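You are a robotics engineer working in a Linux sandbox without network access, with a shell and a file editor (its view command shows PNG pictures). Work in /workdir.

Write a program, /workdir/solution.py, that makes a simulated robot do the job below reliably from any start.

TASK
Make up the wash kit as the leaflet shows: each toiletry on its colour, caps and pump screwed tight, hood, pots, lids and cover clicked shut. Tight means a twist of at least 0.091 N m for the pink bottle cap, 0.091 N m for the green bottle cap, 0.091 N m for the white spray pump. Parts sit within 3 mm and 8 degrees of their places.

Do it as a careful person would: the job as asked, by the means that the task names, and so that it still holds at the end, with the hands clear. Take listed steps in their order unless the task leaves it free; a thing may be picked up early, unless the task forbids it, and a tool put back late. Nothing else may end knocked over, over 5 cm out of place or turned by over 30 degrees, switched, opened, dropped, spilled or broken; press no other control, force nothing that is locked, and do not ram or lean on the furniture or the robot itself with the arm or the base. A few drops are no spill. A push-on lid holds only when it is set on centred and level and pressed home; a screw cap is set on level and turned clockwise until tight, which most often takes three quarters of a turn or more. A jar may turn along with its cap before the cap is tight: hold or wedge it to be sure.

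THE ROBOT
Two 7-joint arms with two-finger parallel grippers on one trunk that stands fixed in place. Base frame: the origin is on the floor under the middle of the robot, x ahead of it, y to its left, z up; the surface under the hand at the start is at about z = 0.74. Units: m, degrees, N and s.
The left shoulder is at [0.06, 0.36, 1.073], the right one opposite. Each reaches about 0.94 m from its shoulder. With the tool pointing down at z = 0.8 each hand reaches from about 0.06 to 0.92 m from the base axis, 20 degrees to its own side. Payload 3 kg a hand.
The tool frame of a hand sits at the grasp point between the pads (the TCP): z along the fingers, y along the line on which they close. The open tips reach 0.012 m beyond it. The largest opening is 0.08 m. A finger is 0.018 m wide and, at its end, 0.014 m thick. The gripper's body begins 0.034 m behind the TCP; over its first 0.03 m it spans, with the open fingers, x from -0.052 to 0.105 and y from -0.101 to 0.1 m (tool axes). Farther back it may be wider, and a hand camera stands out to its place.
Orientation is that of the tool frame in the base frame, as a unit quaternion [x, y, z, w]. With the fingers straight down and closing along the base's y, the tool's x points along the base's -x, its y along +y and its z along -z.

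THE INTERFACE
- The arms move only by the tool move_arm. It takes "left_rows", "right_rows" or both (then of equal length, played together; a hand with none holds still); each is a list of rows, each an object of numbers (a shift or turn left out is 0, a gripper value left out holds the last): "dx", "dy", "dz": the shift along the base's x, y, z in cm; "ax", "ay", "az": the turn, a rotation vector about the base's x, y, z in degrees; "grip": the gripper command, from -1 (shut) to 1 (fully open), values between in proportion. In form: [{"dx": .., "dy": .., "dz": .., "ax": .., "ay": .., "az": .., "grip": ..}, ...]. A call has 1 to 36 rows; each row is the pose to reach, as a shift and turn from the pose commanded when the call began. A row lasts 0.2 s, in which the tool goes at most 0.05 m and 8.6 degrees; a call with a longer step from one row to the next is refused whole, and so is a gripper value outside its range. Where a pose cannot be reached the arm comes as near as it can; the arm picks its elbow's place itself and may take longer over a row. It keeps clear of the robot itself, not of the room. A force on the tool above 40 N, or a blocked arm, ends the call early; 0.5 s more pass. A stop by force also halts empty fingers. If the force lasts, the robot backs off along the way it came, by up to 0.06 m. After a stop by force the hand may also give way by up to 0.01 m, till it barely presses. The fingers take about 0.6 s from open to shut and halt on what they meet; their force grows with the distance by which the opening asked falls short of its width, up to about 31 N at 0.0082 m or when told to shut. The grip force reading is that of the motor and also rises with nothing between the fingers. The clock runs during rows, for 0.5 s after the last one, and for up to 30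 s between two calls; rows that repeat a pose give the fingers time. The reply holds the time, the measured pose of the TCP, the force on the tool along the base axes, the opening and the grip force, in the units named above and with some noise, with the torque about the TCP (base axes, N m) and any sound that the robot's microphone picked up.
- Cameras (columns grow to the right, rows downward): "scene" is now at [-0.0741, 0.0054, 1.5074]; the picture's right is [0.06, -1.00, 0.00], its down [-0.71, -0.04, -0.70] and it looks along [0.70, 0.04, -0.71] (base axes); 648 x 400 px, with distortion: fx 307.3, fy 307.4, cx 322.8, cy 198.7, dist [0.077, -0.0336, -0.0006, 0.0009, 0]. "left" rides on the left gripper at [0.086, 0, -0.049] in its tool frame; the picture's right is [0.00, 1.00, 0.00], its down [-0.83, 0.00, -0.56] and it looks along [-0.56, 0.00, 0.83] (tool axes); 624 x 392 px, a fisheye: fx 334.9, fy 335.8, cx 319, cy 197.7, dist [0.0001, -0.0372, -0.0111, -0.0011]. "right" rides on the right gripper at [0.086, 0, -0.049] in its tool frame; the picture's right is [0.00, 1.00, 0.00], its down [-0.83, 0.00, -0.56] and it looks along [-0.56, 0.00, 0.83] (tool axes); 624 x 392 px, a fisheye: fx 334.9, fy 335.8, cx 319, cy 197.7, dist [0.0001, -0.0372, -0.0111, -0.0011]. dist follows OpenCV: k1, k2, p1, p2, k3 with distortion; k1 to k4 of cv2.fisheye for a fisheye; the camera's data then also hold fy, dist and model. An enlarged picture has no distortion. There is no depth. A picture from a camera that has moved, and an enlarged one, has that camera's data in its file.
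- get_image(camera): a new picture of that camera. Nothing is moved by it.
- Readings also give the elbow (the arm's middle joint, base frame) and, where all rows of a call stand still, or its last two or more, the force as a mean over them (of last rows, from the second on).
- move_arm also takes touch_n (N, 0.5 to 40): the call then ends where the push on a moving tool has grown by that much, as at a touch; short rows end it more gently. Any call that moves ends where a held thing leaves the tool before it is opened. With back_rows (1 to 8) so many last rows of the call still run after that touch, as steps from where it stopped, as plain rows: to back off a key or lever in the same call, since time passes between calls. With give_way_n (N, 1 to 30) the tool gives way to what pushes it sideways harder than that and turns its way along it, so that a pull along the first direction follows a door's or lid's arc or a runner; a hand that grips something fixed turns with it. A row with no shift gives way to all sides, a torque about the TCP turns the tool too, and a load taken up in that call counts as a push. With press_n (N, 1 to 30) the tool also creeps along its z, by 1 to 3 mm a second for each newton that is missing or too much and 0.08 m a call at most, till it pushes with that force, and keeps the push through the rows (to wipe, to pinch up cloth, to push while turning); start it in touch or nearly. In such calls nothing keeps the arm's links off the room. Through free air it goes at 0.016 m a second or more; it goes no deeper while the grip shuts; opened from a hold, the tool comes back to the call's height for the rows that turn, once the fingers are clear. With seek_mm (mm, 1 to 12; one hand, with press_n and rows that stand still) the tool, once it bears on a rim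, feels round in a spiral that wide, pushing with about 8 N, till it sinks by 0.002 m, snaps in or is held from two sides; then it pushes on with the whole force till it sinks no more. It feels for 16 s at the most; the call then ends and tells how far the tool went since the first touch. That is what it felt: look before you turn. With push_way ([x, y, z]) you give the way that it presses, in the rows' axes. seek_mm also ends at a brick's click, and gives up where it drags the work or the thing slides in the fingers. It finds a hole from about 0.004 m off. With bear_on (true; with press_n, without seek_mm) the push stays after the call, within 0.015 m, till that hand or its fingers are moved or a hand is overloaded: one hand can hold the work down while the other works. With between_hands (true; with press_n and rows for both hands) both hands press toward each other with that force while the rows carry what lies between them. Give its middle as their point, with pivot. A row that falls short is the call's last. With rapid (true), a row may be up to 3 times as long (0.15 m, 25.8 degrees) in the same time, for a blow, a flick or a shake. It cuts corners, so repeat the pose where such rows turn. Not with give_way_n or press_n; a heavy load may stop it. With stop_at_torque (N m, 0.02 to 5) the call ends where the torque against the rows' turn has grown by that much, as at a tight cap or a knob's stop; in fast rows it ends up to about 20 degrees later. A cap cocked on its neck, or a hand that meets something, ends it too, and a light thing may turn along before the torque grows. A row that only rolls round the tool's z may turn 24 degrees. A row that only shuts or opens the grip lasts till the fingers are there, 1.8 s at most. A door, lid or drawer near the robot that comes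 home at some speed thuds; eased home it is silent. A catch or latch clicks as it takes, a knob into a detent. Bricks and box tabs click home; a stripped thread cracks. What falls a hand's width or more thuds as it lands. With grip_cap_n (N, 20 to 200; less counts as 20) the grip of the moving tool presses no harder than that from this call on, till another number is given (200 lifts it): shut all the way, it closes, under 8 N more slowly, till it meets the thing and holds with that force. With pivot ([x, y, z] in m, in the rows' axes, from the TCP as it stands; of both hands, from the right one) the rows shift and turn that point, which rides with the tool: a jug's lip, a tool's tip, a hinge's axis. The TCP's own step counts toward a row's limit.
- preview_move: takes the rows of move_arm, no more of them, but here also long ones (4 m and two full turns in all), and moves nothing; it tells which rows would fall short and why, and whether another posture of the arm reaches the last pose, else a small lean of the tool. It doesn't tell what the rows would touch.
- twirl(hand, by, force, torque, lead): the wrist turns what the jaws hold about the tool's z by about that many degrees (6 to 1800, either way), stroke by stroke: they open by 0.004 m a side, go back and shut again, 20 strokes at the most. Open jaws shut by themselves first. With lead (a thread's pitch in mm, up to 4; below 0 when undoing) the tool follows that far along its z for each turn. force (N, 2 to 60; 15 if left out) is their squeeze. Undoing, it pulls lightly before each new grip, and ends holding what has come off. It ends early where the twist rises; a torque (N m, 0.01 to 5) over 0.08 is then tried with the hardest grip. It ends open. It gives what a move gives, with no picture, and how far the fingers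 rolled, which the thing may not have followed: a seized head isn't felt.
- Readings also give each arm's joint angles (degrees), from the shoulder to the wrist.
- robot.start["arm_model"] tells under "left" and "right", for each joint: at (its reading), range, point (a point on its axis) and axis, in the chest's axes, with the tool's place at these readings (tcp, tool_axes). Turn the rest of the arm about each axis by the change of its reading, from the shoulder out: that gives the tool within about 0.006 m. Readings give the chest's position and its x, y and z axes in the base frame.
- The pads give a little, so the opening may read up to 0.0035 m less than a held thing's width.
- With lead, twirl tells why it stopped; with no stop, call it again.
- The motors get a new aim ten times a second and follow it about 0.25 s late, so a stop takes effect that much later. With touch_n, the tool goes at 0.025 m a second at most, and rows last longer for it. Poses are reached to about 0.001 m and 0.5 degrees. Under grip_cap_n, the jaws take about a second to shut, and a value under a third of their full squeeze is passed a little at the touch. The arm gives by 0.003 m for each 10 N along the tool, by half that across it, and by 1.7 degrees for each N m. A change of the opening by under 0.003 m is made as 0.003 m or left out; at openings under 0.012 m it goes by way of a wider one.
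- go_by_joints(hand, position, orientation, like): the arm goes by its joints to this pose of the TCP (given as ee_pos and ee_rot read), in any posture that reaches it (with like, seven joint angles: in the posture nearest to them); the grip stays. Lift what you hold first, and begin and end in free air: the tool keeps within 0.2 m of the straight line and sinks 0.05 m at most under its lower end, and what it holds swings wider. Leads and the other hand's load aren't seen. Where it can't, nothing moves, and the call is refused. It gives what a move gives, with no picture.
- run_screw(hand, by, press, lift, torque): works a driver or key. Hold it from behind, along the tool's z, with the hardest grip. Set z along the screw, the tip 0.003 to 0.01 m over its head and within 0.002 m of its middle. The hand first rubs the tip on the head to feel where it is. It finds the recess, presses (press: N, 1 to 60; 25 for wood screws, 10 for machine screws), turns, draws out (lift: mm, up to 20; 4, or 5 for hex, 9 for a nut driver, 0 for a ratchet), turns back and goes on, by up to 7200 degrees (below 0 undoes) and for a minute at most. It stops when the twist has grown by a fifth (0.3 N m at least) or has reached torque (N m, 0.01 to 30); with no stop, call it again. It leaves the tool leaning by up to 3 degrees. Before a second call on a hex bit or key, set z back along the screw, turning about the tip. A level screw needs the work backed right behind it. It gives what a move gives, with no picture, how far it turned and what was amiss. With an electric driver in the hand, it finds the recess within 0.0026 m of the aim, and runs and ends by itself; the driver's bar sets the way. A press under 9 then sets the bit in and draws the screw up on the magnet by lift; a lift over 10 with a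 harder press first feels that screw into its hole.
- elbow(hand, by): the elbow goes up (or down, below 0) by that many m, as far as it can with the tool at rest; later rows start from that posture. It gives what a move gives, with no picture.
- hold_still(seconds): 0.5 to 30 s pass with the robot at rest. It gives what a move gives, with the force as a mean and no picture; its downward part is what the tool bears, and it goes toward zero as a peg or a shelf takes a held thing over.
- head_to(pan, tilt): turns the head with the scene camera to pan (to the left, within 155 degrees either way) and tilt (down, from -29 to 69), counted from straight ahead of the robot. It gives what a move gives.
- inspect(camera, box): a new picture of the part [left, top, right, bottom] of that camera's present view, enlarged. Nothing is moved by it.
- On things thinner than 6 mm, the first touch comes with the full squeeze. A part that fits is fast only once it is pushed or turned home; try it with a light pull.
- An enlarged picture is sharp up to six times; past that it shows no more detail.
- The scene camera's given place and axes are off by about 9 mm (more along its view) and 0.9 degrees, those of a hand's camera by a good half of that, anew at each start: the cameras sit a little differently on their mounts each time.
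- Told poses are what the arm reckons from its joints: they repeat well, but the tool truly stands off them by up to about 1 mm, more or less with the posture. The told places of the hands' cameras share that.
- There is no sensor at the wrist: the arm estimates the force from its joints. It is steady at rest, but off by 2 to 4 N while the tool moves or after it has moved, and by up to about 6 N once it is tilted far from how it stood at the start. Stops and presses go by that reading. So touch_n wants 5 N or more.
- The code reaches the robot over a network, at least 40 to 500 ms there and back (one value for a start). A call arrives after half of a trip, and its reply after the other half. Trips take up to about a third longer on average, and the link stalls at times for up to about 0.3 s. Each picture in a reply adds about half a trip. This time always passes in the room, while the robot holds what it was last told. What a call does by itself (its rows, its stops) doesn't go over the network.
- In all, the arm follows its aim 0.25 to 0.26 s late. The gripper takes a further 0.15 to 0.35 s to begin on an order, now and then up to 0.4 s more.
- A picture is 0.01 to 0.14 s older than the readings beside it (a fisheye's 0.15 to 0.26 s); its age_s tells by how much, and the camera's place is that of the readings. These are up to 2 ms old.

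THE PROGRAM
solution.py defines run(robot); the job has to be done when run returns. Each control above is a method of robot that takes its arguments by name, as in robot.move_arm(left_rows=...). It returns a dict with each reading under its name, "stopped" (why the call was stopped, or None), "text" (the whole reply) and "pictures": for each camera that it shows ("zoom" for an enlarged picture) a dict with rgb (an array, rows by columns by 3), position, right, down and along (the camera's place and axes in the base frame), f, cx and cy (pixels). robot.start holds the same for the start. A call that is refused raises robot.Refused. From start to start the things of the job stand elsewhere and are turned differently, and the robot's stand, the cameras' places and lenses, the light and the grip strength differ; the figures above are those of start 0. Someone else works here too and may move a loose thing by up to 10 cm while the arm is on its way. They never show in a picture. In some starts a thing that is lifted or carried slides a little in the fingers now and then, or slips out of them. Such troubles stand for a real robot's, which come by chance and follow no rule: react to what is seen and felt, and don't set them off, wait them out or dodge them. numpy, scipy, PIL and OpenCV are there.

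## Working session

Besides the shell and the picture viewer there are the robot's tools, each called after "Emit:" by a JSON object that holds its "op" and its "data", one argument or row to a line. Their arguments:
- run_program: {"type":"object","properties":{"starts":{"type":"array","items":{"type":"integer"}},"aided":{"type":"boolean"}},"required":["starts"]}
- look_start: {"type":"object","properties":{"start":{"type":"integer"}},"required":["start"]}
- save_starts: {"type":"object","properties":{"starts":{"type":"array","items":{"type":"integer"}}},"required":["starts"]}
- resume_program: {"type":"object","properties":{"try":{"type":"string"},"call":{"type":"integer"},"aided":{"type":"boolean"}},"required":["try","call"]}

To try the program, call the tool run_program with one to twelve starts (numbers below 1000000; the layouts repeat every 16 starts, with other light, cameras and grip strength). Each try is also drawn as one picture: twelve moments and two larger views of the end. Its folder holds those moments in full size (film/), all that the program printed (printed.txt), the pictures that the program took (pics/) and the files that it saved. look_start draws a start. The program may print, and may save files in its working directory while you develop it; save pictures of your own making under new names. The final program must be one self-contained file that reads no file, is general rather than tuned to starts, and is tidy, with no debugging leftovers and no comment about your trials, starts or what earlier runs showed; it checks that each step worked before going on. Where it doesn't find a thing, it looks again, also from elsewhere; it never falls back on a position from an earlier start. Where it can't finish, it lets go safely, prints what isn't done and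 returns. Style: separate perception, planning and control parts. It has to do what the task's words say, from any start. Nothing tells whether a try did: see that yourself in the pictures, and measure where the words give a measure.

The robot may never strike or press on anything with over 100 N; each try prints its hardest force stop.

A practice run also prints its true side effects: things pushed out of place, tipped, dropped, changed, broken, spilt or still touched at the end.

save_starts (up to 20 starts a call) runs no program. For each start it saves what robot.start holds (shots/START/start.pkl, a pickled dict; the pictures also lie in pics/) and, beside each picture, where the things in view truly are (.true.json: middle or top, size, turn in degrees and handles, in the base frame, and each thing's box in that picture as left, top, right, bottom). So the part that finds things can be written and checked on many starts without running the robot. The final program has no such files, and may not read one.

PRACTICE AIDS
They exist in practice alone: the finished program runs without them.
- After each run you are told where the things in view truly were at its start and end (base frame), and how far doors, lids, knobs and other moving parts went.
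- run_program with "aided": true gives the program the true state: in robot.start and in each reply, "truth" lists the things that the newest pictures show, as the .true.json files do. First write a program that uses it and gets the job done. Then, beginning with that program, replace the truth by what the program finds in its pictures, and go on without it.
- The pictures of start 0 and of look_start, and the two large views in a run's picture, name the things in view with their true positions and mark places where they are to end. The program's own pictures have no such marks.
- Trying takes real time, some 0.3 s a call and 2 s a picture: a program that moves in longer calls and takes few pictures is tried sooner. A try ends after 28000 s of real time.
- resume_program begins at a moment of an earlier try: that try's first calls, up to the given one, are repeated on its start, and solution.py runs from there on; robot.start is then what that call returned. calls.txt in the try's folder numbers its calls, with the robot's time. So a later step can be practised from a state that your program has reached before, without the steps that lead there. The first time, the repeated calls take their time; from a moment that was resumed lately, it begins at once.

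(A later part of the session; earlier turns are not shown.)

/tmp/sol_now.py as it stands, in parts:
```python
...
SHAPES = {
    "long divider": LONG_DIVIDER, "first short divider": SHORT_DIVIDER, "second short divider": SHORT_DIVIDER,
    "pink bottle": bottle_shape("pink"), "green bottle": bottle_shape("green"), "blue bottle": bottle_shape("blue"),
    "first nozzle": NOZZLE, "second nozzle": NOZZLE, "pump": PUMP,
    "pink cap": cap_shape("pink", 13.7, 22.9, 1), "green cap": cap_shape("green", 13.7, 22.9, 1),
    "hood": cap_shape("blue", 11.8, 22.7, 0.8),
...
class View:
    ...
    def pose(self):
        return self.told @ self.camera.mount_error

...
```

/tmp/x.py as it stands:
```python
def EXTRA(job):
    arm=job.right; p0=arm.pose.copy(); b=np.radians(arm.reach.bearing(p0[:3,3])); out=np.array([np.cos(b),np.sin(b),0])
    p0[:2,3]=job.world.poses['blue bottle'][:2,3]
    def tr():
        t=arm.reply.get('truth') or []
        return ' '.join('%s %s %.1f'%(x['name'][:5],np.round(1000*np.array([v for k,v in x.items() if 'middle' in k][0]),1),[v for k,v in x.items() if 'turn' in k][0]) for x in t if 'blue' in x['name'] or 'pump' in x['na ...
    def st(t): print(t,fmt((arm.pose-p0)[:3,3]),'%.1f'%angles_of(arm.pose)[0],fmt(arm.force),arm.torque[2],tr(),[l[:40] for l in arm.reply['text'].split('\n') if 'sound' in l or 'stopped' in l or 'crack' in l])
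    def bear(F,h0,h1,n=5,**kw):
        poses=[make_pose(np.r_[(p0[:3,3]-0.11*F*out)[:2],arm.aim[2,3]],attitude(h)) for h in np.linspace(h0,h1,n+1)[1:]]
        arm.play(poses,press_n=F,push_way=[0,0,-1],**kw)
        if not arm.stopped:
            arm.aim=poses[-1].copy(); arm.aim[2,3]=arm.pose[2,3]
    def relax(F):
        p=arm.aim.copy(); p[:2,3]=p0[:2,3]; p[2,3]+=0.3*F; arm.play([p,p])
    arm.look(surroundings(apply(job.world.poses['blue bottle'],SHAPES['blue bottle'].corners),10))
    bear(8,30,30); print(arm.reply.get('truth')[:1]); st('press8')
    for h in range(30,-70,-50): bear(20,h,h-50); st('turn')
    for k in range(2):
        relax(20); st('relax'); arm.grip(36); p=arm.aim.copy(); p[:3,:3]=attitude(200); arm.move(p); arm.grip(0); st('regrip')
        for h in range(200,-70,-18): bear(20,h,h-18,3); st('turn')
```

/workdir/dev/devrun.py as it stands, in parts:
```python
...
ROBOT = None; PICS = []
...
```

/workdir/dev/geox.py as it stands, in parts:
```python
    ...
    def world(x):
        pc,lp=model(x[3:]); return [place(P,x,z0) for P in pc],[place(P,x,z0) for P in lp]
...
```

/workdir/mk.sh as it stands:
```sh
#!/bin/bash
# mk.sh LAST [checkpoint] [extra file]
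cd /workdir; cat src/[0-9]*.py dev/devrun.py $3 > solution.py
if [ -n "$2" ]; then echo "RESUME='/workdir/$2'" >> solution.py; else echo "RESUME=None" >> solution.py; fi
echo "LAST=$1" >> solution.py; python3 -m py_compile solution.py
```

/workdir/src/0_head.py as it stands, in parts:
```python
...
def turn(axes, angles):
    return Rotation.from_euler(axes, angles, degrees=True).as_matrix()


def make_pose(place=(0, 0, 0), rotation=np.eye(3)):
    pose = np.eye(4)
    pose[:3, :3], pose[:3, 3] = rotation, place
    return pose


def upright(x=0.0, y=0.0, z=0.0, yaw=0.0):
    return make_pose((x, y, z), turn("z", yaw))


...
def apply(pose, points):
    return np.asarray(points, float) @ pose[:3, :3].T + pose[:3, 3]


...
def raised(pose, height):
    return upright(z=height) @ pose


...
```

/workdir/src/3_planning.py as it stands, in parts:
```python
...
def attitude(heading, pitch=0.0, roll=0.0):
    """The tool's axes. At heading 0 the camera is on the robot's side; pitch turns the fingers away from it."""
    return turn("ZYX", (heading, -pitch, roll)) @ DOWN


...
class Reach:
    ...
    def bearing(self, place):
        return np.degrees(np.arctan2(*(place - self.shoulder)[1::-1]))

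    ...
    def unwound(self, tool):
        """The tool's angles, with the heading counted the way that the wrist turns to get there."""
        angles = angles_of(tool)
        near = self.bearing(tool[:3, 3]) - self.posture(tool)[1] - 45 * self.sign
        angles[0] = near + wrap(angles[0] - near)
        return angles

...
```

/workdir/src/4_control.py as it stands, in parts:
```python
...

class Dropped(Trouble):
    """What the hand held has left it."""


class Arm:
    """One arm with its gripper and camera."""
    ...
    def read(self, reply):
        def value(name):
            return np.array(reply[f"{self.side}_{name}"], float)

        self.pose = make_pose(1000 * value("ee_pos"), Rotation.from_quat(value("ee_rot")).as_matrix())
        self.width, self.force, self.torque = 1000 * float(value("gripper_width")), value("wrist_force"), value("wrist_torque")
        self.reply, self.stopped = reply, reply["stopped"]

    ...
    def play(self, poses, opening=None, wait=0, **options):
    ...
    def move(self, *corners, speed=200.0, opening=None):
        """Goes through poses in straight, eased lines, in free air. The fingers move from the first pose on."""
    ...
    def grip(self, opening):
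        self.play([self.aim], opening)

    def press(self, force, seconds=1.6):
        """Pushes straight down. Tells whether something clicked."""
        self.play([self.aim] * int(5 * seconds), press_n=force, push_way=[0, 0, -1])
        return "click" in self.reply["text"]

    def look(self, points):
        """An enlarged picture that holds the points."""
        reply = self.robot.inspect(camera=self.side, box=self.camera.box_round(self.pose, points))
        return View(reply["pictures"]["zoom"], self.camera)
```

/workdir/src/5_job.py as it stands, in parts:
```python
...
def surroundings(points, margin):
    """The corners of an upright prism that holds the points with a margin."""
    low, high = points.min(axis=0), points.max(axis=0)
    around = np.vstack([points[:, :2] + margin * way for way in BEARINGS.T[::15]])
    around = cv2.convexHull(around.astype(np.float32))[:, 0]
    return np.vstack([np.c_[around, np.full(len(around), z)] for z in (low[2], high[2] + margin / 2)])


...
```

Emit:
{"op": "resume_program", "data": {
  "try": "runs/019_start1",
  "call": 237,
  "aided": true
}}

```text
start 1: the program crashed; ended at 435 s after 2 calls; force stops 0; side effects: wk pump is still touched; picture: runs/021_start1/film.png
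truly, at the start (base frame, m): grey wash case middle [0.697, -0.019, 0.752], turned -86.0 degrees; long divider middle [0.896, 0.296, 0.757], turned -93.0 degrees; short divider middle [0.856, 0.298, 0.757], turned -93.0 degrees; short divider middle [0.816, 0.3, 0.757], turned -93.0 degrees; pink travel bottle middle [0.802, 0.049, 0.777], turned -90.0 degrees; white bottle nozzle middle [0.677, -0.212, 0.756], turned -84.0 degrees; green travel bottle middle [0.831, 0.147, 0.777], turned -74.0 degrees; white bottle nozzle middle [0.684, -0.269, 0.756], turned -84.0 degrees; blue spray bottle middle [0.726, 0.236, 0.777], turned -83.0 degrees; orange cream pot middle [0.636, 0.144, 0.753], turned -81.0 degrees; yellow soap holder middle [0.558, 0.181, 0.748], turned -90.0 degrees; small soap cake middle [0.67, 0.232, 0.75], turned -96.0 degrees; small black tube middle [0.715, 0.45, 0.784], turned -74.0 degrees; pink bottle cap middle [0.585, -0.107, 0.752], turned -128.0 degrees; green bottle cap middle [0.566, -0.177, 0.752], turned -75.0 degrees; white spray pump middle [0.692, -0.347, 0.795], turned -84.0 degrees
truly, at the end (base frame, m): grey wash case middle [0.672, 0.001, 0.752], turned -90.0 degrees; long divider middle [0.671, 0.002, 0.753], turned -90.0 degrees; short divider middle [0.671, 0.029, 0.753], turned 0.0 degrees; short divider middle [0.671, -0.025, 0.753], turned 0.0 degrees; pink travel bottle middle [0.699, 0.057, 0.781], turned -86.0 degrees; white bottle nozzle middle [0.699, 0.057, 0.819], turned -63.0 degrees; green travel bottle middle [0.699, 0.002, 0.781], turned -87.0 degrees; white bottle nozzle middle [0.699, 0.002, 0.819], turned -28.0 degrees; blue spray bottle middle [0.699, -0.051, 0.781], turned -88.0 degrees; orange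 cream pot middle [0.636, 0.144, 0.753], turned -81.0 degrees; yellow soap holder middle [0.558, 0.181, 0.748], turned -90.0 degrees; small soap cake middle [0.67, 0.232, 0.75], turned -96.0 degrees; small black tube middle [0.715, 0.45, 0.784], turned -74.0 degrees; pink bottle cap middle [0.585, -0.107, 0.752], turned -128.0 degrees; green bottle cap middle [0.566, -0.177, 0.752], turned -75.0 degrees; white spray pump middle [0.699, -0.051, 0.802], turned -53.0 degrees
[{'name': 'grey wash case', 'centre': [0.672, 0.001, 0.752], 'size': [0.171, 0.117, 0.024], 'yaw': -90.0, 'tilt': 0, 'foot_top_z': [0.74, 0.764]}]
Traceback (most recent call last):
  File "solution.py", line 1434, in run
    if 'EXTRA' in globals(): EXTRA(job)
                             ~~~~~^^^^^
  File "solution.py", line 1450, in EXTRA
    bear(8,30,30); print(arm.reply.get('truth')[:1]); st('press8')
                                                      ~~^^^^^^^^^^
  File "solution.py", line 1441, in st
    def st(t): print(t,fmt((arm.pose-p0)[:3,3]),'%.1f'%angles_of(arm.pose)[0],fmt(arm.force),arm.torque[2],tr(),[l[:40] for l in arm.reply['text'].split('\n') if 'sound' in l or 'stopped' in l or 'crack' in l])
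                                                                                                           ~~^^
  File "solution.py", line 1440, in tr
    return ' '.join('%s %s %.1f'%(x['name'][:5],np.round(1000*np.array([v for k,v in x.items() if 'middle' in k][0]),1),[v for k,v in x.items() if 'turn' in k][0]) for x in t if 'blue' in x['name'] or 'pump' in x['name'])
           ~~~~~~~~^^^^^^^^^^^^^^^^^^^^^^^^^^^^^^^^^^^^^^^^^^^^^^^^^^^^^^^^^^^^^^^^^^^^^^^^^^^^^^^^^^^^^^^^^^^^^^^^^^^^^^^^^^^^^^^^^^^^^^^^^^^^^^^^^^^^^^^^^^^^^^^^^^^^^^^^^^^^^^^^^^^^^^^^^^^^^^^^^^^^^^^^^^^^^^^^^^^^^^^^^^
  File "solution.py", line 1440, in <genexpr>
    return ' '.join('%s %s %.1f'%(x['name'][:5],np.round(1000*np.array([v for k,v in x.items() if 'middle' in k][0]),1),[v for k,v in x.items() if 'turn' in k][0]) for x in t if 'blue' in x['name'] or 'pump' in x['name'])
                                                                       ~~~~~~~~~~~~~~~~~~~~~~~~~~~~~~~~~~~~~~~~~^^^
IndexError: list index out of range
```

```bash
cd /workdir; sed -i "s/if 'turn' in k/if 'yaw' in k/; s/if 'middle' in k/if 'centre' in k/" /tmp/x.py; ./mk.sh 11 runs/019_start1/ck12.pkl /tmp/x.py
```

```text
(no output)
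```

Emit:
{"op": "resume_program", "data": {
  "try": "runs/019_start1",
  "call": 237,
  "aided": true
}}

```text
start 1: the program ran to its end; ended at 504 s after 44 calls; force stops 0; side effects: wk pump is still touched; picture: runs/022_start1/film.png
truly, at the start (base frame, m): grey wash case middle [0.697, -0.019, 0.752], turned -86.0 degrees; long divider middle [0.896, 0.296, 0.757], turned -93.0 degrees; short divider middle [0.856, 0.298, 0.757], turned -93.0 degrees; short divider middle [0.816, 0.3, 0.757], turned -93.0 degrees; pink travel bottle middle [0.802, 0.049, 0.777], turned -90.0 degrees; white bottle nozzle middle [0.677, -0.212, 0.756], turned -84.0 degrees; green travel bottle middle [0.831, 0.147, 0.777], turned -74.0 degrees; white bottle nozzle middle [0.684, -0.269, 0.756], turned -84.0 degrees; blue spray bottle middle [0.726, 0.236, 0.777], turned -83.0 degrees; orange cream pot middle [0.636, 0.144, 0.753], turned -81.0 degrees; yellow soap holder middle [0.558, 0.181, 0.748], turned -90.0 degrees; small soap cake middle [0.67, 0.232, 0.75], turned -96.0 degrees; small black tube middle [0.715, 0.45, 0.784], turned -74.0 degrees; pink bottle cap middle [0.585, -0.107, 0.752], turned -128.0 degrees; green bottle cap middle [0.566, -0.177, 0.752], turned -75.0 degrees; white spray pump middle [0.692, -0.347, 0.795], turned -84.0 degrees
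truly, at the end (base frame, m): grey wash case middle [0.672, 0.002, 0.752], turned -90.0 degrees; long divider middle [0.671, 0.002, 0.753], turned -90.0 degrees; short divider middle [0.671, 0.029, 0.753], turned 0.0 degrees; short divider middle [0.671, -0.025, 0.753], turned 0.0 degrees; pink travel bottle middle [0.699, 0.057, 0.781], turned -86.0 degrees; white bottle nozzle middle [0.699, 0.057, 0.819], turned -63.0 degrees; green travel bottle middle [0.699, 0.003, 0.781], turned -87.0 degrees; white bottle nozzle middle [0.699, 0.002, 0.819], turned -28.0 degrees; blue spray bottle middle [0.7, -0.05, 0.781], turned -103.0 degrees; orange cream pot middle [0.636, 0.144, 0.753], turned -81.0 degrees; yellow soap holder middle [0.558, 0.181, 0.748], turned -90.0 degrees; small soap cake middle [0.67, 0.232, 0.75], turned -96.0 degrees; small black tube middle [0.715, 0.45, 0.784], turned -74.0 degrees; pink bottle cap middle [0.585, -0.107, 0.752], turned -128.0 degrees; green bottle cap middle [0.566, -0.177, 0.752], turned -75.0 degrees; white spray pump middle [0.699, -0.05, 0.797], turned 30.0 degrees
2 0.5 -8.0] 20.1 [1.4 -3.4 21.9] 0.1 blue  [700. -51. 781.] -94.0 white [699. -51. 799.] 28.0 []
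turn [1.4 0.3 -8.2] 2.3 [1.7 -3.2 19.2] 0.12 blue  [699. -51. 781.] -94.0 white [699. -51. 799.] 10.0 []
turn [0.6 -0.0 -8.3] -15.7 [3.7 -1.5 17.8] 0.13 blue  [699. -51. 781.] -95.0 white [699. -51. 799.] -8.0 []
turn [0.8 -0.2 -8.6] -33.8 [0.6 -0.5 19.1] 0.1 blue  [699. -50. 781.] -95.0 white [699. -50. 799.] -26.0 []
turn [0.6 0.1 -8.7] -52.0 [0.1 -1.9 19.0] 0.11 blue  [699. -50. 781.] -96.0 white [699. -50. 799.] -44.0 []
turn [0.5 0.5 -8.9] -69.9 [0.9 -1.0 20.7] 0.04 blue  [699. -50. 781.] -96.0 white [699. -50. 799.] -61.0 []
relax [0.9 0.9 -8.7] -69.8 [0.7 -1.0 11.0] 0.05 blue  [700. -49. 781.] -96.0 white [700. -49. 799.] -61.0 []
regrip [-0.2 -0.0 -8.5] -160.2 [1.5 -1.0 -0.2] 0.18 blue  [700. -50. 782.] -96.0 white [700. -50. 800.] -61.0 []
turn [-0.7 1.4 -9.5] -177.7 [0.7 0.0 18.7] 0.12 blue  [700. -49. 781.] -97.0 white [700. -50. 799.] -78.0 []
turn [-0.6 1.3 -9.7] 164.1 [0.3 0.0 18.7] 0.0 blue  [700. -50. 781.] -97.0 white [700. -50. 799.] -97.0 []
turn [-0.3 1.4 -9.8] 146.1 [-1.3 0.4 19.8] 0.07 blue  [700. -50. 781.] -97.0 white [700. -50. 798.] -115.0 []
turn [-0.2 1.2 -10.0] 128.2 [-0.3 -0.7 17.8] -0.05 blue  [700. -50. 781.] -98.0 white [700. -51. 798.] -133.0 []
turn [-0.3 1.0 -10.2] 110.1 [2.1 0.0 19.0] 0.04 blue  [700. -51. 781.] -98.0 white [700. -51. 798.] -151.0 []
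turn [-0.2 0.5 -10.2] 92.1 [0.5 0.2 19.0] 0.08 blue  [700. -51. 781.] -99.0 white [699. -51. 798.] -169.0 []
turn [0.1 0.9 -10.5] 74.2 [-0.4 -1.3 21.7] 0.1 blue  [700. -51. 781.] -99.0 white [699. -51. 798.] 174.0 []
turn [0.4 0.4 -10.7] 56.1 [0.5 -2.3 20.2] 0.14 blue  [699. -51. 781.] -100.0 white [699. -51. 798.] 155.0 []
turn [0.7 0.2 -10.8] 38.0 [0.1 -2.9 19.2] 0.1 blue  [699. -51. 781.] -101.0 white [699. -51. 798.] 137.0 []
turn [0.8 0.1 -11.0] 20.0 [1.8 -2.6 19.7] 0.09 blue  [699. -51. 781.] -101.0 white [699. -51. 798.] 119.0 []
turn [0.7 -0.3 -11.2] 1.9 [-0.4 -1.7 19.8] 0.11 blue  [699. -51. 781.] -101.0 white [699. -51. 797.] 101.0 []
turn [0.7 -0.2 -11.3] -16.0 [-0.5 -2.9 20.0] 0.15 blue  [699. -51. 781.] -102.0 white [699. -51. 797.] 84.0 []
turn [0.5 -0.6 -11.5] -34.0 [-0.1 -2.4 18.8] 0.01 blue  [699. -51. 781.] -102.0 white [699. -51. 797.] 65.0 []
turn [0.6 -0.5 -11.7] -52.0 [0.3 -3.7 19.1] 0.12 blue  [699. -50. 781.] -103.0 white [699. -50. 797.] 47.0 []
turn [0.6 -0.3 -12.0] -69.9 [0.2 -4.5 22.0] 0.08 blue  [700. -50. 781.] -103.0 white [699. -50. 797.] 30.0 []
```

```bash
cd /workdir; python3 - <<'E'
s=open('/tmp/x.py').read()
a=s.index("    arm.look(surr")
s=s[:a]+'''    arm.read(ROBOT.start); arm.aim=arm.pose.copy(); arm.aim[:2,3]=(p0[:3,3]-0.11*20*out)[:2]
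    arm.look(surroundings(apply(job.world.poses['blue bottle'],SHAPES['blue bottle'].corners),10))
    relax(20); arm.grip(36); p=arm.aim.copy(); p[:3,:3]=attitude(200); arm.move(p); arm.grip(0); st('regrip')
    for h in range(200,-70,-15): bear(20,h,h-15,3); st('turn')
'''
open('/tmp/x.py','w').write(s)
E
./mk.sh 11 runs/019_start1/ck12.pkl /tmp/x.py
```

```text
(no output)
```

Emit:
{"op": "resume_program", "data": {
  "try": "runs/022_start1",
  "call": 281,
  "aided": true
}}

```text
start 1: the program ran to its end; ended at 542 s after 24 calls; force stops 0; side effects: wk blue is still touched; picture: runs/023_start1/film.png
truly, at the start (base frame, m): grey wash case middle [0.697, -0.019, 0.752], turned -86.0 degrees; long divider middle [0.896, 0.296, 0.757], turned -93.0 degrees; short divider middle [0.856, 0.298, 0.757], turned -93.0 degrees; short divider middle [0.816, 0.3, 0.757], turned -93.0 degrees; pink travel bottle middle [0.802, 0.049, 0.777], turned -90.0 degrees; white bottle nozzle middle [0.677, -0.212, 0.756], turned -84.0 degrees; green travel bottle middle [0.831, 0.147, 0.777], turned -74.0 degrees; white bottle nozzle middle [0.684, -0.269, 0.756], turned -84.0 degrees; blue spray bottle middle [0.726, 0.236, 0.777], turned -83.0 degrees; orange cream pot middle [0.636, 0.144, 0.753], turned -81.0 degrees; yellow soap holder middle [0.558, 0.181, 0.748], turned -90.0 degrees; small soap cake middle [0.67, 0.232, 0.75], turned -96.0 degrees; small black tube middle [0.715, 0.45, 0.784], turned -74.0 degrees; pink bottle cap middle [0.585, -0.107, 0.752], turned -128.0 degrees; green bottle cap middle [0.566, -0.177, 0.752], turned -75.0 degrees; white spray pump middle [0.692, -0.347, 0.795], turned -84.0 degrees
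truly, at the end (base frame, m): grey wash case middle [0.669, 0.003, 0.752], turned -91.0 degrees; long divider middle [0.67, 0.003, 0.753], turned -91.0 degrees; short divider middle [0.67, 0.03, 0.753], turned -1.0 degrees; short divider middle [0.669, -0.025, 0.753], turned -1.0 degrees; pink travel bottle middle [0.698, 0.057, 0.781], turned -87.0 degrees; white bottle nozzle middle [0.698, 0.057, 0.819], turned -64.0 degrees; green travel bottle middle [0.696, 0.003, 0.781], turned -88.0 degrees; white bottle nozzle middle [0.696, 0.003, 0.819], turned -29.0 degrees; blue spray bottle middle [0.685, -0.054, 0.785], turned -135.0 degrees; orange cream pot middle [0.636, 0.144, 0.753], turned -81.0 degrees; yellow soap holder middle [0.558, 0.181, 0.748], turned -90.0 degrees; small soap cake middle [0.67, 0.232, 0.75], turned -96.0 degrees; small black tube middle [0.715, 0.45, 0.784], turned -74.0 degrees; pink bottle cap middle [0.585, -0.107, 0.752], turned -128.0 degrees; green bottle cap middle [0.566, -0.177, 0.752], turned -75.0 degrees; white spray pump middle [0.677, -0.057, 0.798], turned 9.0 degrees
regrip [1.3 1.3 -8.7] -159.7 [4.1 -0.6 18.4] 0.13 blue  [707. -51. 784.] -12.0 white [717. -53. 796.] 112.0 []
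turn [0.2 0.4 -8.7] -175.0 [8.7 -0.1 18.0] 0.1 blue  [706. -52. 784.] -11.0 white [716. -54. 796.] 112.0 []
turn [0.7 -0.3 -8.9] 170.2 [6.4 -0.3 18.1] 0.12 blue  [706. -53. 784.] -10.0 white [717. -56. 796.] 111.0 []
turn [1.0 -1.2 -9.2] 155.0 [6.3 -1.6 20.1] 0.14 blue  [707. -54. 783.] -9.0 white [717. -57. 795.] 111.0 []
turn [0.8 -0.6 -8.9] 140.0 [6.0 -0.7 19.9] 0.03 blue  [706. -55. 784.] -8.0 white [716. -57. 795.] 112.0 []
turn [1.3 -1.9 -8.9] 125.1 [8.6 -0.6 18.5] 0.07 blue  [706. -56. 783.] -6.0 white [716. -59. 795.] 112.0 []
turn [1.3 -2.0 -9.2] 110.2 [7.2 -3.0 18.8] 0.15 blue  [706. -57. 783.] -6.0 white [717. -61. 794.] 119.0 []
turn [1.1 -2.1 -9.4] 94.9 [8.6 -1.0 18.7] 0.13 blue  [706. -58. 783.] -6.0 white [716. -62. 794.] 128.0 []
turn [1.9 -1.8 -10.6] 80.2 [8.7 -2.2 18.3] 0.29 blue  [706. -59. 783.] -6.0 white [716. -63. 794.] 132.0 []
turn [2.4 -2.1 -10.7] 65.3 [9.7 -3.7 20.0] 0.18 blue  [705. -60. 783.] -9.0 white [715. -65. 794.] 129.0 []
turn [2.6 -2.6 -10.3] 50.3 [10.9 -3.4 17.9] 0.15 blue  [705. -62. 783.] -17.0 white [714. -68. 794.] 122.0 []
turn [1.6 -2.7 -10.0] 35.2 [5.6 -5.0 21.8] 0.13 blue  [702. -63. 783.] -32.0 white [709. -71. 795.] 108.0 []
turn [-0.7 -1.4 -9.7] 19.9 [2.3 -5.2 21.1] 0.08 blue  [698. -63. 784.] -47.0 white [703. -72. 796.] 94.0 []
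turn [-1.5 -0.5 -9.2] 5.0 [1.2 -3.8 21.4] 0.07 blue  [695. -62. 784.] -62.0 white [697. -71. 797.] 80.0 []
turn [-1.3 -0.8 -9.1] -10.1 [0.5 -2.6 20.0] 0.16 blue  [693. -61. 784.] -77.0 white [692. -71. 797.] 65.0 []
turn [-1.2 -2.6 -9.3] -24.8 [1.4 -3.5 18.5] 0.15 blue  [691. -61. 784.] -92.0 white [687. -70. 797.] 50.0 []
turn [-1.4 -2.4 -9.2] -39.8 [0.3 -6.5 20.7] 0.16 blue  [689. -60. 784.] -107.0 white [683. -67. 797.] 36.0 []
turn [-1.8 -0.5 -9.2] -54.9 [-2.8 -1.7 19.6] 0.15 blue  [687. -57. 785.] -121.0 white [679. -62. 798.] 23.0 []
turn [-2.4 -0.3 -9.2] -70.1 [-3.5 -1.4 21.4] 0.09 blue  [685. -54. 785.] -135.0 white [677. -57. 798.] 9.0 []
```

```bash
cd /workdir; tail -28 runs/023_start1/calls.txt | head -12; tail -3 runs/022_start1/calls.txt; head -5 runs/023_start1/printed.txt; grep -n -A3 "relax\|regrip" runs/022_start1/printed.txt | head -8; ls runs/023_start1/film runs/023_start1/pics | head -30
```

```text
278 500.4 s move_arm
279 501.6 s move_arm
280 502.9 s move_arm
281 504.2 s move_arm
282 504.4 s inspect
283 505.6 s move_arm
284 507.2 s move_arm
285 515.1 s move_arm
286 516.4 s move_arm
287 517.7 s move_arm
288 519.0 s move_arm
289 520.3 s move_arm
279 501.6 s move_arm
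280 502.9 s move_arm
281 504.2 s move_arm
regrip [1.3 1.3 -8.7] -159.7 [4.1 -0.6 18.4] 0.13 blue  [707. -51. 784.] -12.0 white [717. -53. 796.] 112.0 []
turn [0.2 0.4 -8.7] -175.0 [8.7 -0.1 18.0] 0.1 blue  [706. -52. 784.] -11.0 white [716. -54. 796.] 112.0 []
turn [0.7 -0.3 -8.9] 170.2 [6.4 -0.3 18.1] 0.12 blue  [706. -53. 784.] -10.0 white [717. -56. 796.] 111.0 []
turn [1.0 -1.2 -9.2] 155.0 [6.3 -1.6 20.1] 0.14 blue  [707. -54. 783.] -9.0 white [717. -57. 795.] 111.0 []
turn [0.8 -0.6 -8.9] 140.0 [6.0 -0.7 19.9] 0.03 blue  [706. -55. 784.] -8.0 white [716. -57. 795.] 112.0 []
5:relax [0.9 0.4 -6.0] -70.0 [-0.6 -2.0 10.7] 0.08 blue  [700. -50. 781.] -89.0 white [700. -50. 801.] -153.0 []
6:regrip [-0.0 -0.0 -5.7] -160.0 [-0.1 -2.1 1.6] -0.02 blue  [700. -50. 782.] -89.0 white [700. -50. 801.] -153.0 []
7-turn [-0.1 0.6 -6.4] -177.8 [-0.7 -2.8 18.5] 0.13 blue  [700. -50. 781.] -90.0 white [700. -50. 801.] -170.0 []
8-turn [-0.3 0.8 -6.6] 164.4 [2.4 -0.9 20.0] 0.07 blue  [700. -50. 781.] -90.0 white [700. -50. 801.] 172.0 []
9-turn [-0.1 0.7 -6.8] 146.0 [1.2 -0.9 18.3] 0.13 blue  [700. -50. 781.] -91.0 white [700. -51. 800.] 154.0 []
--
22:relax [0.9 0.9 -8.7] -69.8 [0.7 -1.0 11.0] 0.05 blue  [700. -49. 781.] -96.0 white [700. -49. 799.] -61.0 []
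23:regrip [-0.2 -0.0 -8.5] -160.2 [1.5 -1.0 -0.2] 0.18 blue  [700. -50. 782.] -96.0 white [700. -50. 800.] -61.0 []
runs/023_start1/film:
00_426s.png
01_426s.png
02_449s.png
03_449s.png
04_474s.png
05_474s.png
06_500s.png
07_500s.png
08_527s.png
09_527s.png
10_542s.png
11_542s.png

runs/023_start1/pics:
325_zoom.json
325_zoom.png
```

View /workdir/runs/023_start1/film.png

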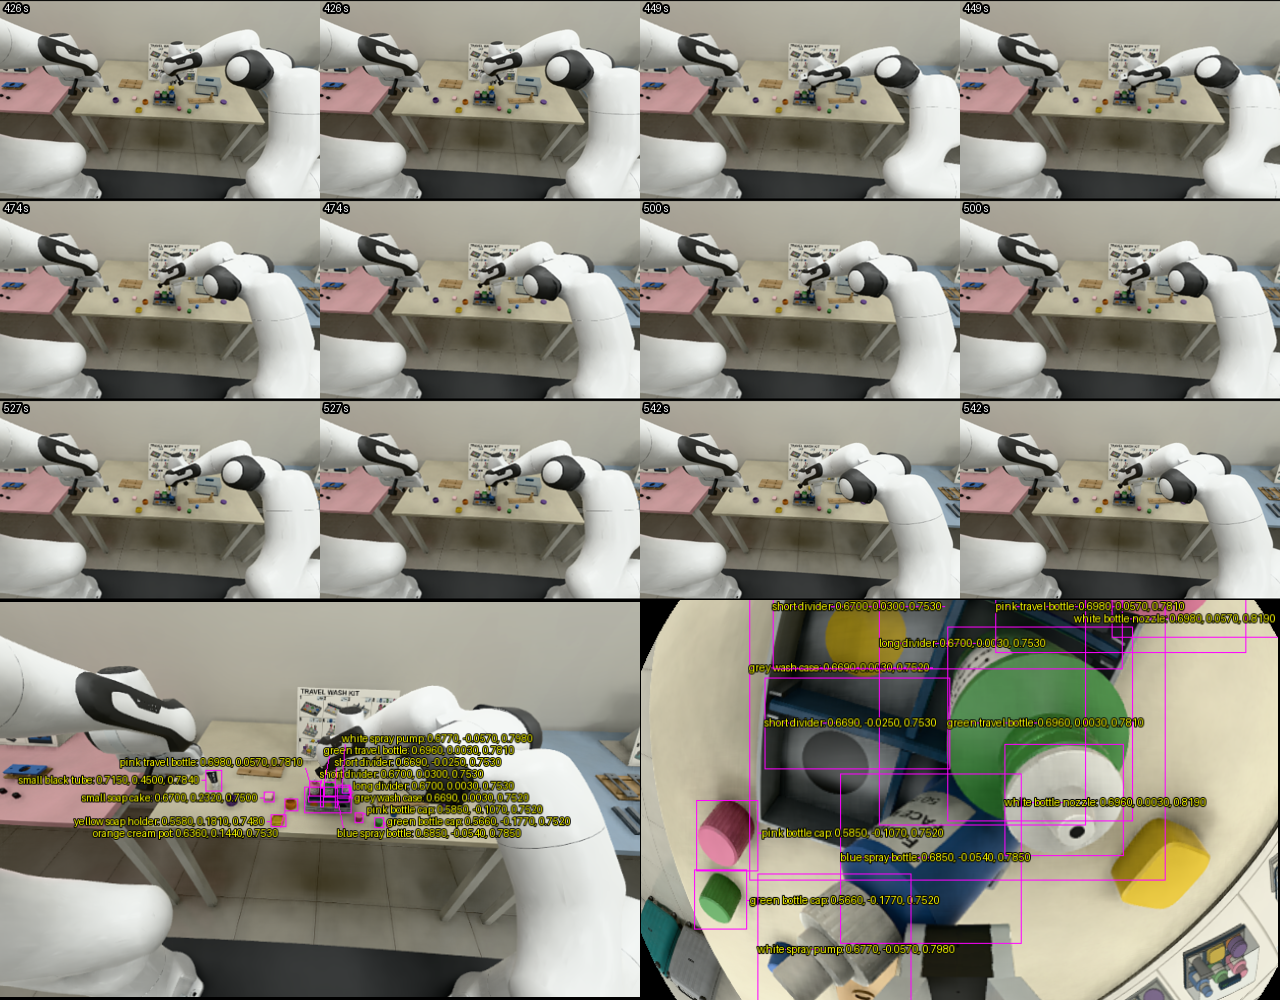

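```bash
cd /workdir; python3 - <<'E'
s=open('/tmp/x.py').read()
a=s.index("    relax(20); arm.grip")
s=s[:a]+'''    st('start'); print(arm.reply['right_joint angles'], arm.width)
    relax(20); st('relax'); arm.grip(36); st('open'); print(arm.width)
    for h in range(-40,201,30):
        p=arm.aim.copy(); p[:3,:3]=attitude(h); arm.move(p); st('back'); print(arm.reply['right_joint angles'])
'''
open('/tmp/x2.py','w').write(s)
E
./mk.sh 11 runs/019_start1/ck12.pkl /tmp/x2.py
```

```text
(no output)
```

Emit:
{"op": "resume_program", "data": {
  "try": "runs/022_start1",
  "call": 281,
  "aided": true
}}

```text
start 1: the program ran to its end; ended at 526 s after 12 calls; force stops 0; side effects: wk blue is still touched; wk blue does not stay where it was left; wk pump does not stay where it was left; picture: runs/024_start1/film.png
truly, at the start (base frame, m): grey wash case middle [0.697, -0.019, 0.752], turned -86.0 degrees; long divider middle [0.896, 0.296, 0.757], turned -93.0 degrees; short divider middle [0.856, 0.298, 0.757], turned -93.0 degrees; short divider middle [0.816, 0.3, 0.757], turned -93.0 degrees; pink travel bottle middle [0.802, 0.049, 0.777], turned -90.0 degrees; white bottle nozzle middle [0.677, -0.212, 0.756], turned -84.0 degrees; green travel bottle middle [0.831, 0.147, 0.777], turned -74.0 degrees; white bottle nozzle middle [0.684, -0.269, 0.756], turned -84.0 degrees; blue spray bottle middle [0.726, 0.236, 0.777], turned -83.0 degrees; orange cream pot middle [0.636, 0.144, 0.753], turned -81.0 degrees; yellow soap holder middle [0.558, 0.181, 0.748], turned -90.0 degrees; small soap cake middle [0.67, 0.232, 0.75], turned -96.0 degrees; small black tube middle [0.715, 0.45, 0.784], turned -74.0 degrees; pink bottle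 cap middle [0.585, -0.107, 0.752], turned -128.0 degrees; green bottle cap middle [0.566, -0.177, 0.752], turned -75.0 degrees; white spray pump middle [0.692, -0.347, 0.795], turned -84.0 degrees
truly, at the end (base frame, m): grey wash case middle [0.672, 0.001, 0.752], turned -90.0 degrees; long divider middle [0.671, 0.001, 0.753], turned -90.0 degrees; short divider middle [0.672, 0.029, 0.753], turned 0.0 degrees; short divider middle [0.672, -0.025, 0.753], turned 0.0 degrees; pink travel bottle middle [0.699, 0.057, 0.781], turned -86.0 degrees; white bottle nozzle middle [0.699, 0.057, 0.819], turned -63.0 degrees; green travel bottle middle [0.699, 0.003, 0.781], turned -87.0 degrees; white bottle nozzle middle [0.699, 0.002, 0.819], turned -28.0 degrees; blue spray bottle middle [0.712, -0.063, 0.782], turned 5.0 degrees; orange cream pot middle [0.636, 0.144, 0.753], turned -81.0 degrees; yellow soap holder middle [0.558, 0.181, 0.748], turned -90.0 degrees; small soap cake middle [0.67, 0.232, 0.75], turned -96.0 degrees; small black tube middle [0.715, 0.45, 0.784], turned -74.0 degrees; pink bottle cap middle [0.585, -0.107, 0.752], turned -128.0 degrees; green bottle cap middle [0.566, -0.177, 0.752], turned -75.0 degrees; white spray pump middle [0.723, -0.068, 0.793], turned 120.0 degrees
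start [0.6 -0.4 -12.0] -69.9 [0.2 -4.5 22.0] 0.08 blue  [700. -50. 781.] -103.0 white [699. -50. 797.] 30.0 []
[31.0, 46.8, -6.3, 86.9, 6.4, 46.5, 92.1] 26.1
relax [1.1 0.1 -11.8] -69.9 [-0.6 -3.6 13.2] 0.07 blue  [700. -50. 781.] -103.0 white [700. -50. 797.] 30.0 []
open [1.0 -0.0 -11.8] -69.9 [0.9 -2.1 0.9] 0.09 blue  [700. -50. 781.] -103.0 white [700. -50. 797.] 30.0 []
36.2
back [0.3 0.7 -16.8] -39.9 [2.5 -1.4 4.8] -0.03 blue  [698. -47. 782.] -92.0 white [697. -46. 798.] 40.0 []
[26.8, 47.2, -1.1, 86.5, 0.6, 46.4, 65.6]
back [1.1 1.4 -15.1] -10.0 [2.0 -0.5 5.2] 0.06 blue  [692. -46. 784.] -91.0 white [689. -46. 799.] 42.0 []
[22.1, 47.2, 4.6, 86.5, -4.7, 46.4, 38.4]
back [0.6 1.7 -12.9] 20.0 [2.0 0.7 8.2] -0.05 blue  [687. -49. 785.] -84.0 white [683. -51. 800.] 49.0 []
[17.7, 47.3, 10.1, 86.7, -10.3, 46.5, 11.6]
back [0.4 2.1 -11.6] 50.2 [1.3 1.3 12.1] -0.03 blue  [686. -55. 785.] -75.0 white [681. -59. 800.] 58.0 []
[13.4, 48.1, 15.5, 86.2, -15.6, 47.8, -15.6]
back [-0.6 2.4 -10.8] 79.9 [0.8 0.3 16.8] 0.03 blue  [688. -60. 785.] -63.0 white [685. -66. 799.] 67.0 []
[9.2, 48.9, 20.8, 86.2, -20.8, 48.6, -42.6]
back [0.6 0.7 -9.8] 110.0 [-1.7 -1.1 13.2] -0.02 blue  [693. -65. 785.] -45.0 white [693. -74. 798.] 82.0 []
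[5.2, 50.1, 25.8, 85.9, -26.1, 49.7, -70.1]
back [0.7 1.0 -9.6] 139.9 [-0.7 -3.3 16.1] 0.05 blue  [699. -68. 784.] -37.0 white [702. -77. 797.] 86.0 []
[1.8, 51.7, 30.5, 85.6, -31.4, 51.0, -97.3]
back [1.4 0.3 -10.3] 170.1 [0.2 -3.2 16.1] 0.06 blue  [706. -67. 783.] -21.0 white [713. -76. 795.] 97.0 []
[-1.5, 53.6, 35.1, 84.9, -36.1, 52.9, -125.3]
back [1.9 -0.3 -10.8] -160.0 [2.3 -3.1 15.0] 0.06 blue  [712. -63. 782.] 5.0 white [723. -68. 793.] 120.0 []
[-4.5, 55.7, 39.5, 84.3, -40.4, 54.7, -153.5]
```

```bash
cd /workdir; python3 - <<'E'
s=open('/tmp/x.py').read()
a=s.index("    arm.look(surr")
s=s[:a]+'''    def raw(t,rows,**kw):
        arm.read(ROBOT.move_arm(right_rows=rows,**kw)); print(t,'z %.1f'%(arm.pose-p0)[2,3],'f %.1f'%arm.force[2],'w %.1f'%arm.width,[l[:150] for l in arm.reply['text'].split('\\n') if not l.startswith(('left','right','chest','head','time','stops so'))])
    raw('still',[{}]); raw('up3',[{'dz':.3}]); raw('up3',[{'dz':.3}]); raw('still',[{}]);raw('up3',[{'dz':.3}]);raw('up3',[{'dz':.3}]); raw('open',[{'grip':-.1}]); raw('turn',[{'az':5}]);  raw('turn',[{'az':5}])
    for k in range(2):
        raw('shut',[{'grip':-1}]); raw('press',[{}]*6,press_n=20,push_way=[0,0,-1]);
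        if k: arm.look(surroundings(apply(job.world.poses['blue bottle'],SHAPES['blue bottle'].corners),10))
        raw('up6',[{'dz':.6}]); raw('open',[{'grip':-.1}]); raw('turn',[{'az':5}]);  raw('turn',[{'az':5}])
'''
open('/tmp/x2.py','w').write(s)
E
./mk.sh 11 runs/019_start1/ck12.pkl /tmp/x2.py
```

```text
(no output)
```

Emit:
{"op": "resume_program", "data": {
  "try": "runs/022_start1",
  "call": 281
}}

```text
start 1: the program ran to its end; ended at 528 s after 22 calls; force stops 0; side effects: wk blue is still touched; picture: runs/025_start1/film.png
truly, at the start (base frame, m): grey wash case middle [0.697, -0.019, 0.752], turned -86.0 degrees; long divider middle [0.896, 0.296, 0.757], turned -93.0 degrees; short divider middle [0.856, 0.298, 0.757], turned -93.0 degrees; short divider middle [0.816, 0.3, 0.757], turned -93.0 degrees; pink travel bottle middle [0.802, 0.049, 0.777], turned -90.0 degrees; white bottle nozzle middle [0.677, -0.212, 0.756], turned -84.0 degrees; green travel bottle middle [0.831, 0.147, 0.777], turned -74.0 degrees; white bottle nozzle middle [0.684, -0.269, 0.756], turned -84.0 degrees; blue spray bottle middle [0.726, 0.236, 0.777], turned -83.0 degrees; orange cream pot middle [0.636, 0.144, 0.753], turned -81.0 degrees; yellow soap holder middle [0.558, 0.181, 0.748], turned -90.0 degrees; small soap cake middle [0.67, 0.232, 0.75], turned -96.0 degrees; small black tube middle [0.715, 0.45, 0.784], turned -74.0 degrees; pink bottle cap middle [0.585, -0.107, 0.752], turned -128.0 degrees; green bottle cap middle [0.566, -0.177, 0.752], turned -75.0 degrees; white spray pump middle [0.692, -0.347, 0.795], turned -84.0 degrees
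truly, at the end (base frame, m): grey wash case middle [0.672, 0.002, 0.752], turned -90.0 degrees; long divider middle [0.672, 0.002, 0.753], turned -90.0 degrees; short divider middle [0.672, 0.029, 0.753], turned 0.0 degrees; short divider middle [0.672, -0.025, 0.753], turned 0.0 degrees; pink travel bottle middle [0.7, 0.057, 0.781], turned -86.0 degrees; white bottle nozzle middle [0.7, 0.057, 0.819], turned -63.0 degrees; green travel bottle middle [0.699, 0.003, 0.781], turned -87.0 degrees; white bottle nozzle middle [0.699, 0.002, 0.819], turned -28.0 degrees; blue spray bottle middle [0.697, -0.05, 0.782], turned -98.0 degrees; orange cream pot middle [0.636, 0.144, 0.753], turned -81.0 degrees; yellow soap holder middle [0.558, 0.181, 0.748], turned -90.0 degrees; small soap cake middle [0.67, 0.232, 0.75], turned -96.0 degrees; small black tube middle [0.715, 0.45, 0.784], turned -74.0 degrees; pink bottle cap middle [0.585, -0.107, 0.752], turned -128.0 degrees; green bottle cap middle [0.566, -0.177, 0.752], turned -75.0 degrees; white spray pump middle [0.697, -0.05, 0.797], turned 33.0 degrees
still z -12.0 f 22.1 w 26.1 []
up3 z -11.9 f 16.6 w 26.1 []
up3 z -12.0 f 12.3 w 26.1 []
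still z -12.0 f 12.5 w 26.1 []
up3 z -11.7 f 7.5 w 26.1 []
up3 z -11.6 f 3.4 w 26.1 []
open z -12.6 f 2.1 w 36.2 []
turn z -12.4 f 0.7 w 36.2 []
turn z -12.5 f -0.4 w 36.2 []
shut z -12.5 f -0.5 w 26.6 []
press z -13.1 f 19.9 w 26.6 []
up6 z -12.9 f 9.3 w 26.6 []
open z -12.9 f 0.6 w 36.5 []
turn z -17.9 f 1.7 w 36.6 []
turn z -18.0 f 2.4 w 36.6 []
shut z -15.5 f 6.6 w 26.9 []
press z -15.6 f 19.4 w 26.9 []
up6 z -15.2 f 9.2 w 26.9 []
open z -15.3 f -0.8 w 35.8 []
turn z -18.1 f 2.4 w 35.8 []
turn z -18.2 f 4.4 w 36.0 []
```

```bash
cd /workdir
python3 - <<'E'
s=open('src/4_control.py').read()
a=s.index("    def press(");b=s.index("    def look(")
s=s[:a]+'''    def bear(self, poses, force, **options):
        """Goes through poses, whatever their height, while it pushes down. Tells whether something clicked."""
        inward = -DRIFT * force * turn("z", self.reach.bearing(self.pose[:3, 3]))[:2, 0]
        poses = [upright(*inward, self.aim[2, 3] - pose[2, 3]) @ pose for pose in poses]
        self.play(poses, press_n=force, push_way=[0, 0, -1], **options)
        if not self.stopped:
            self.aim = raised(poses[-1], self.pose[2, 3] - GIVE * self.force[2] - poses[-1][2, 3])
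        return "click" in self.reply["text"]

    def ease(self, pose):
        """Takes the push off again."""
        self.bear([pose] * 6, 4)
        self.play([raised(pose, self.pose[2, 3] - pose[2, 3])])

'''+s[b:]
s=s.replace('''

class Dropped''','''GIVE, DRIFT = 0.62, 0.11  # mm for each newton of downward push: upward, and away from the shoulder


class Dropped''')
open('src/4_control.py','w').write(s)
s=open('/tmp/x.py').read()
a=s.index("    def bear(")
s=s[:a]+'''    arm.read(ROBOT.start); arm.aim=arm.pose.copy(); arm.aim[:2,3]=(p0[:3,3]-0.11*20*out)[:2]
    arm.look(surroundings(apply(job.world.poses['blue bottle'],SHAPES['blue bottle'].corners),10))
    P=lambda h,z=0: make_pose(p0[:3,3]+(0,0,z),attitude(h))
    arm.ease(P(-70)); st('eased'); arm.grip(36); arm.move(P(-60,-9)); st('up'); arm.move(P(200,-9)); arm.grip(0); st('regrip')
    for h in range(200,-70,-15): arm.bear([P(h-5),P(h-10),P(h-15)],20); st('turn')
'''
open('/tmp/x.py','w').write(s)
E
./mk.sh 11 runs/019_start1/ck12.pkl /tmp/x.py
```

```text
(no output)
```

Emit:
{"op": "resume_program", "data": {
  "try": "runs/022_start1",
  "call": 281,
  "aided": true
}}

```text
start 1: the program ran to its end; ended at 544 s after 26 calls; force stops 0; side effects: wk pump is still touched; picture: runs/026_start1/film.png
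truly, at the start (base frame, m): grey wash case middle [0.697, -0.019, 0.752], turned -86.0 degrees; long divider middle [0.896, 0.296, 0.757], turned -93.0 degrees; short divider middle [0.856, 0.298, 0.757], turned -93.0 degrees; short divider middle [0.816, 0.3, 0.757], turned -93.0 degrees; pink travel bottle middle [0.802, 0.049, 0.777], turned -90.0 degrees; white bottle nozzle middle [0.677, -0.212, 0.756], turned -84.0 degrees; green travel bottle middle [0.831, 0.147, 0.777], turned -74.0 degrees; white bottle nozzle middle [0.684, -0.269, 0.756], turned -84.0 degrees; blue spray bottle middle [0.726, 0.236, 0.777], turned -83.0 degrees; orange cream pot middle [0.636, 0.144, 0.753], turned -81.0 degrees; yellow soap holder middle [0.558, 0.181, 0.748], turned -90.0 degrees; small soap cake middle [0.67, 0.232, 0.75], turned -96.0 degrees; small black tube middle [0.715, 0.45, 0.784], turned -74.0 degrees; pink bottle cap middle [0.585, -0.107, 0.752], turned -128.0 degrees; green bottle cap middle [0.566, -0.177, 0.752], turned -75.0 degrees; white spray pump middle [0.692, -0.347, 0.795], turned -84.0 degrees
truly, at the end (base frame, m): grey wash case middle [0.672, 0.002, 0.752], turned -90.0 degrees; long divider middle [0.672, 0.003, 0.753], turned -90.0 degrees; short divider middle [0.672, 0.029, 0.753], turned 0.0 degrees; short divider middle [0.671, -0.025, 0.753], turned 0.0 degrees; pink travel bottle middle [0.7, 0.057, 0.781], turned -86.0 degrees; white bottle nozzle middle [0.7, 0.057, 0.819], turned -64.0 degrees; green travel bottle middle [0.699, 0.003, 0.781], turned -88.0 degrees; white bottle nozzle middle [0.699, 0.002, 0.819], turned -29.0 degrees; blue spray bottle middle [0.701, -0.051, 0.781], turned 88.0 degrees; orange cream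 pot middle [0.636, 0.144, 0.753], turned -81.0 degrees; yellow soap holder middle [0.558, 0.181, 0.748], turned -90.0 degrees; small soap cake middle [0.67, 0.232, 0.75], turned -96.0 degrees; small black tube middle [0.715, 0.45, 0.784], turned -74.0 degrees; pink bottle cap middle [0.585, -0.107, 0.752], turned -128.0 degrees; green bottle cap middle [0.566, -0.177, 0.752], turned -75.0 degrees; white spray pump middle [0.701, -0.051, 0.796], turned 122.0 degrees
eased [-0.4 -0.2 -11.3] -70.0 [1.2 -2.4 1.6] 0.1 blue  [698. -50. 782.] -103.0 white [698. -50. 797.] 30.0 []
up [-0.4 0.1 -9.0] -60.3 [2.8 -1.8 0.8] 0.03 blue  [698. -50. 781.] -103.0 white [698. -50. 797.] 30.0 []
regrip [-0.3 -0.2 -8.7] -159.9 [1.7 -1.6 0.4] 0.06 blue  [699. -51. 782.] -103.0 white [699. -51. 798.] 30.0 []
turn [-0.5 0.2 -9.5] -175.2 [0.0 -1.7 18.5] 0.07 blue  [699. -50. 781.] -104.0 white [699. -51. 797.] 15.0 []
turn [-0.0 0.4 -9.8] 170.0 [-1.3 -1.2 20.5] 0.0 blue  [699. -50. 781.] -105.0 white [699. -50. 797.] 0.0 []
turn [0.1 0.7 -10.0] 154.7 [-0.7 -2.1 23.0] 0.06 blue  [699. -50. 781.] -105.0 white [699. -50. 796.] -15.0 []
turn [0.2 0.4 -10.1] 139.9 [-0.2 -2.0 20.0] 0.02 blue  [699. -50. 781.] -106.0 white [700. -50. 796.] -30.0 []
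turn [0.3 0.5 -10.2] 124.8 [-0.6 -2.2 19.8] -0.04 blue  [700. -50. 781.] -106.0 white [700. -50. 796.] -45.0 []
turn [0.4 0.4 -10.4] 109.8 [-0.1 -2.2 20.1] 0.1 blue  [700. -50. 781.] -108.0 white [700. -50. 796.] -60.0 []
turn [0.3 0.9 -10.5] 95.1 [1.1 -2.1 18.3] 0.13 blue  [700. -50. 781.] -111.0 white [700. -50. 796.] -75.0 []
turn [0.4 0.1 -10.7] 80.0 [0.7 -1.2 21.4] 0.05 blue  [700. -51. 781.] -124.0 white [700. -51. 796.] -89.0 []
turn [0.1 0.2 -10.8] 65.0 [0.5 -1.5 19.8] 0.05 blue  [699. -51. 781.] -139.0 white [699. -51. 796.] -104.0 []
turn [-0.0 0.4 -10.8] 49.9 [1.0 -0.6 21.0] 0.08 blue  [699. -51. 781.] -154.0 white [699. -51. 796.] -119.0 []
turn [0.4 0.8 -10.9] 35.0 [-1.4 -1.8 17.8] 0.21 blue  [699. -50. 781.] -169.0 white [700. -50. 796.] -134.0 []
turn [0.7 0.8 -11.0] 20.0 [1.8 -1.2 18.7] 0.16 blue  [700. -50. 781.] 177.0 white [700. -50. 796.] -149.0 []
turn [0.9 0.5 -11.0] 4.9 [0.2 -0.7 21.3] 0.14 blue  [700. -51. 781.] 162.0 white [700. -51. 796.] -164.0 []
turn [0.7 0.3 -11.0] -10.1 [0.2 -1.1 19.4] 0.08 blue  [700. -51. 781.] 147.0 white [700. -51. 796.] -179.0 []
turn [0.8 0.3 -11.1] -24.8 [2.5 -0.8 18.5] -0.01 blue  [700. -51. 781.] 132.0 white [700. -51. 796.] 167.0 []
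turn [1.2 0.7 -11.2] -40.0 [-0.6 -2.5 20.8] -0.01 blue  [701. -50. 781.] 117.0 white [701. -50. 796.] 152.0 []
turn [1.1 -0.2 -11.3] -55.0 [1.8 -2.4 20.6] 0.02 blue  [701. -51. 781.] 102.0 white [701. -51. 796.] 137.0 []
turn [1.2 -0.1 -11.4] -69.9 [0.8 -2.5 21.0] 0.07 blue  [701. -51. 781.] 88.0 white [701. -51. 796.] 122.0 []
```

```bash
cd /workdir; python3 - <<'E'
s=open('/tmp/x.py').read()
a=s.index("    arm.read(ROBOT.start)")
s=s[:a]+'''    arm.read(ROBOT.start); arm.aim=arm.pose.copy(); arm.aim[:2,3]=(p0[:3,3]-0.11*20*out)[:2]
    arm.look(surroundings(apply(job.world.poses['blue bottle'],SHAPES['blue bottle'].corners),10))
    P=lambda h,z=0: make_pose(p0[:3,3]+(0,0,z),attitude(h))
    h=-70; Ts=(.08,.12,.16,.2,.25,.3,.4)
    for F in (0,20,30):
        res={T:'' for T in Ts}; 
        for stroke in range(4):
            if arm.width<30: arm.ease(P(h)); arm.grip(36)
            arm.move(P(h+5,-9)); arm.move(P(200,-9)); h=200
            if F: arm.grip(0); arm.bear([P(h)]*5,F)
            for k in range(14):
                T=Ts[k%7]; ps=[P(h-a,-9) for a in (4.5,9,13.5,18)]
                if F: arm.bear(ps,F,stop_at_torque=T)
                else: arm.play(ps,stop_at_torque=T)
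                res[T]+='X' if arm.stopped else '.'
                h=arm.reach.unwound(arm.pose)[0]
                if F and arm.stopped: arm.bear([P(h)]*4,F)
            st('F%d'%F)
        print(F,res)
'''
open('/tmp/x3.py','w').write(s)
E
./mk.sh 11 runs/019_start1/ck12.pkl /tmp/x3.py
```

```text
(no output)
```

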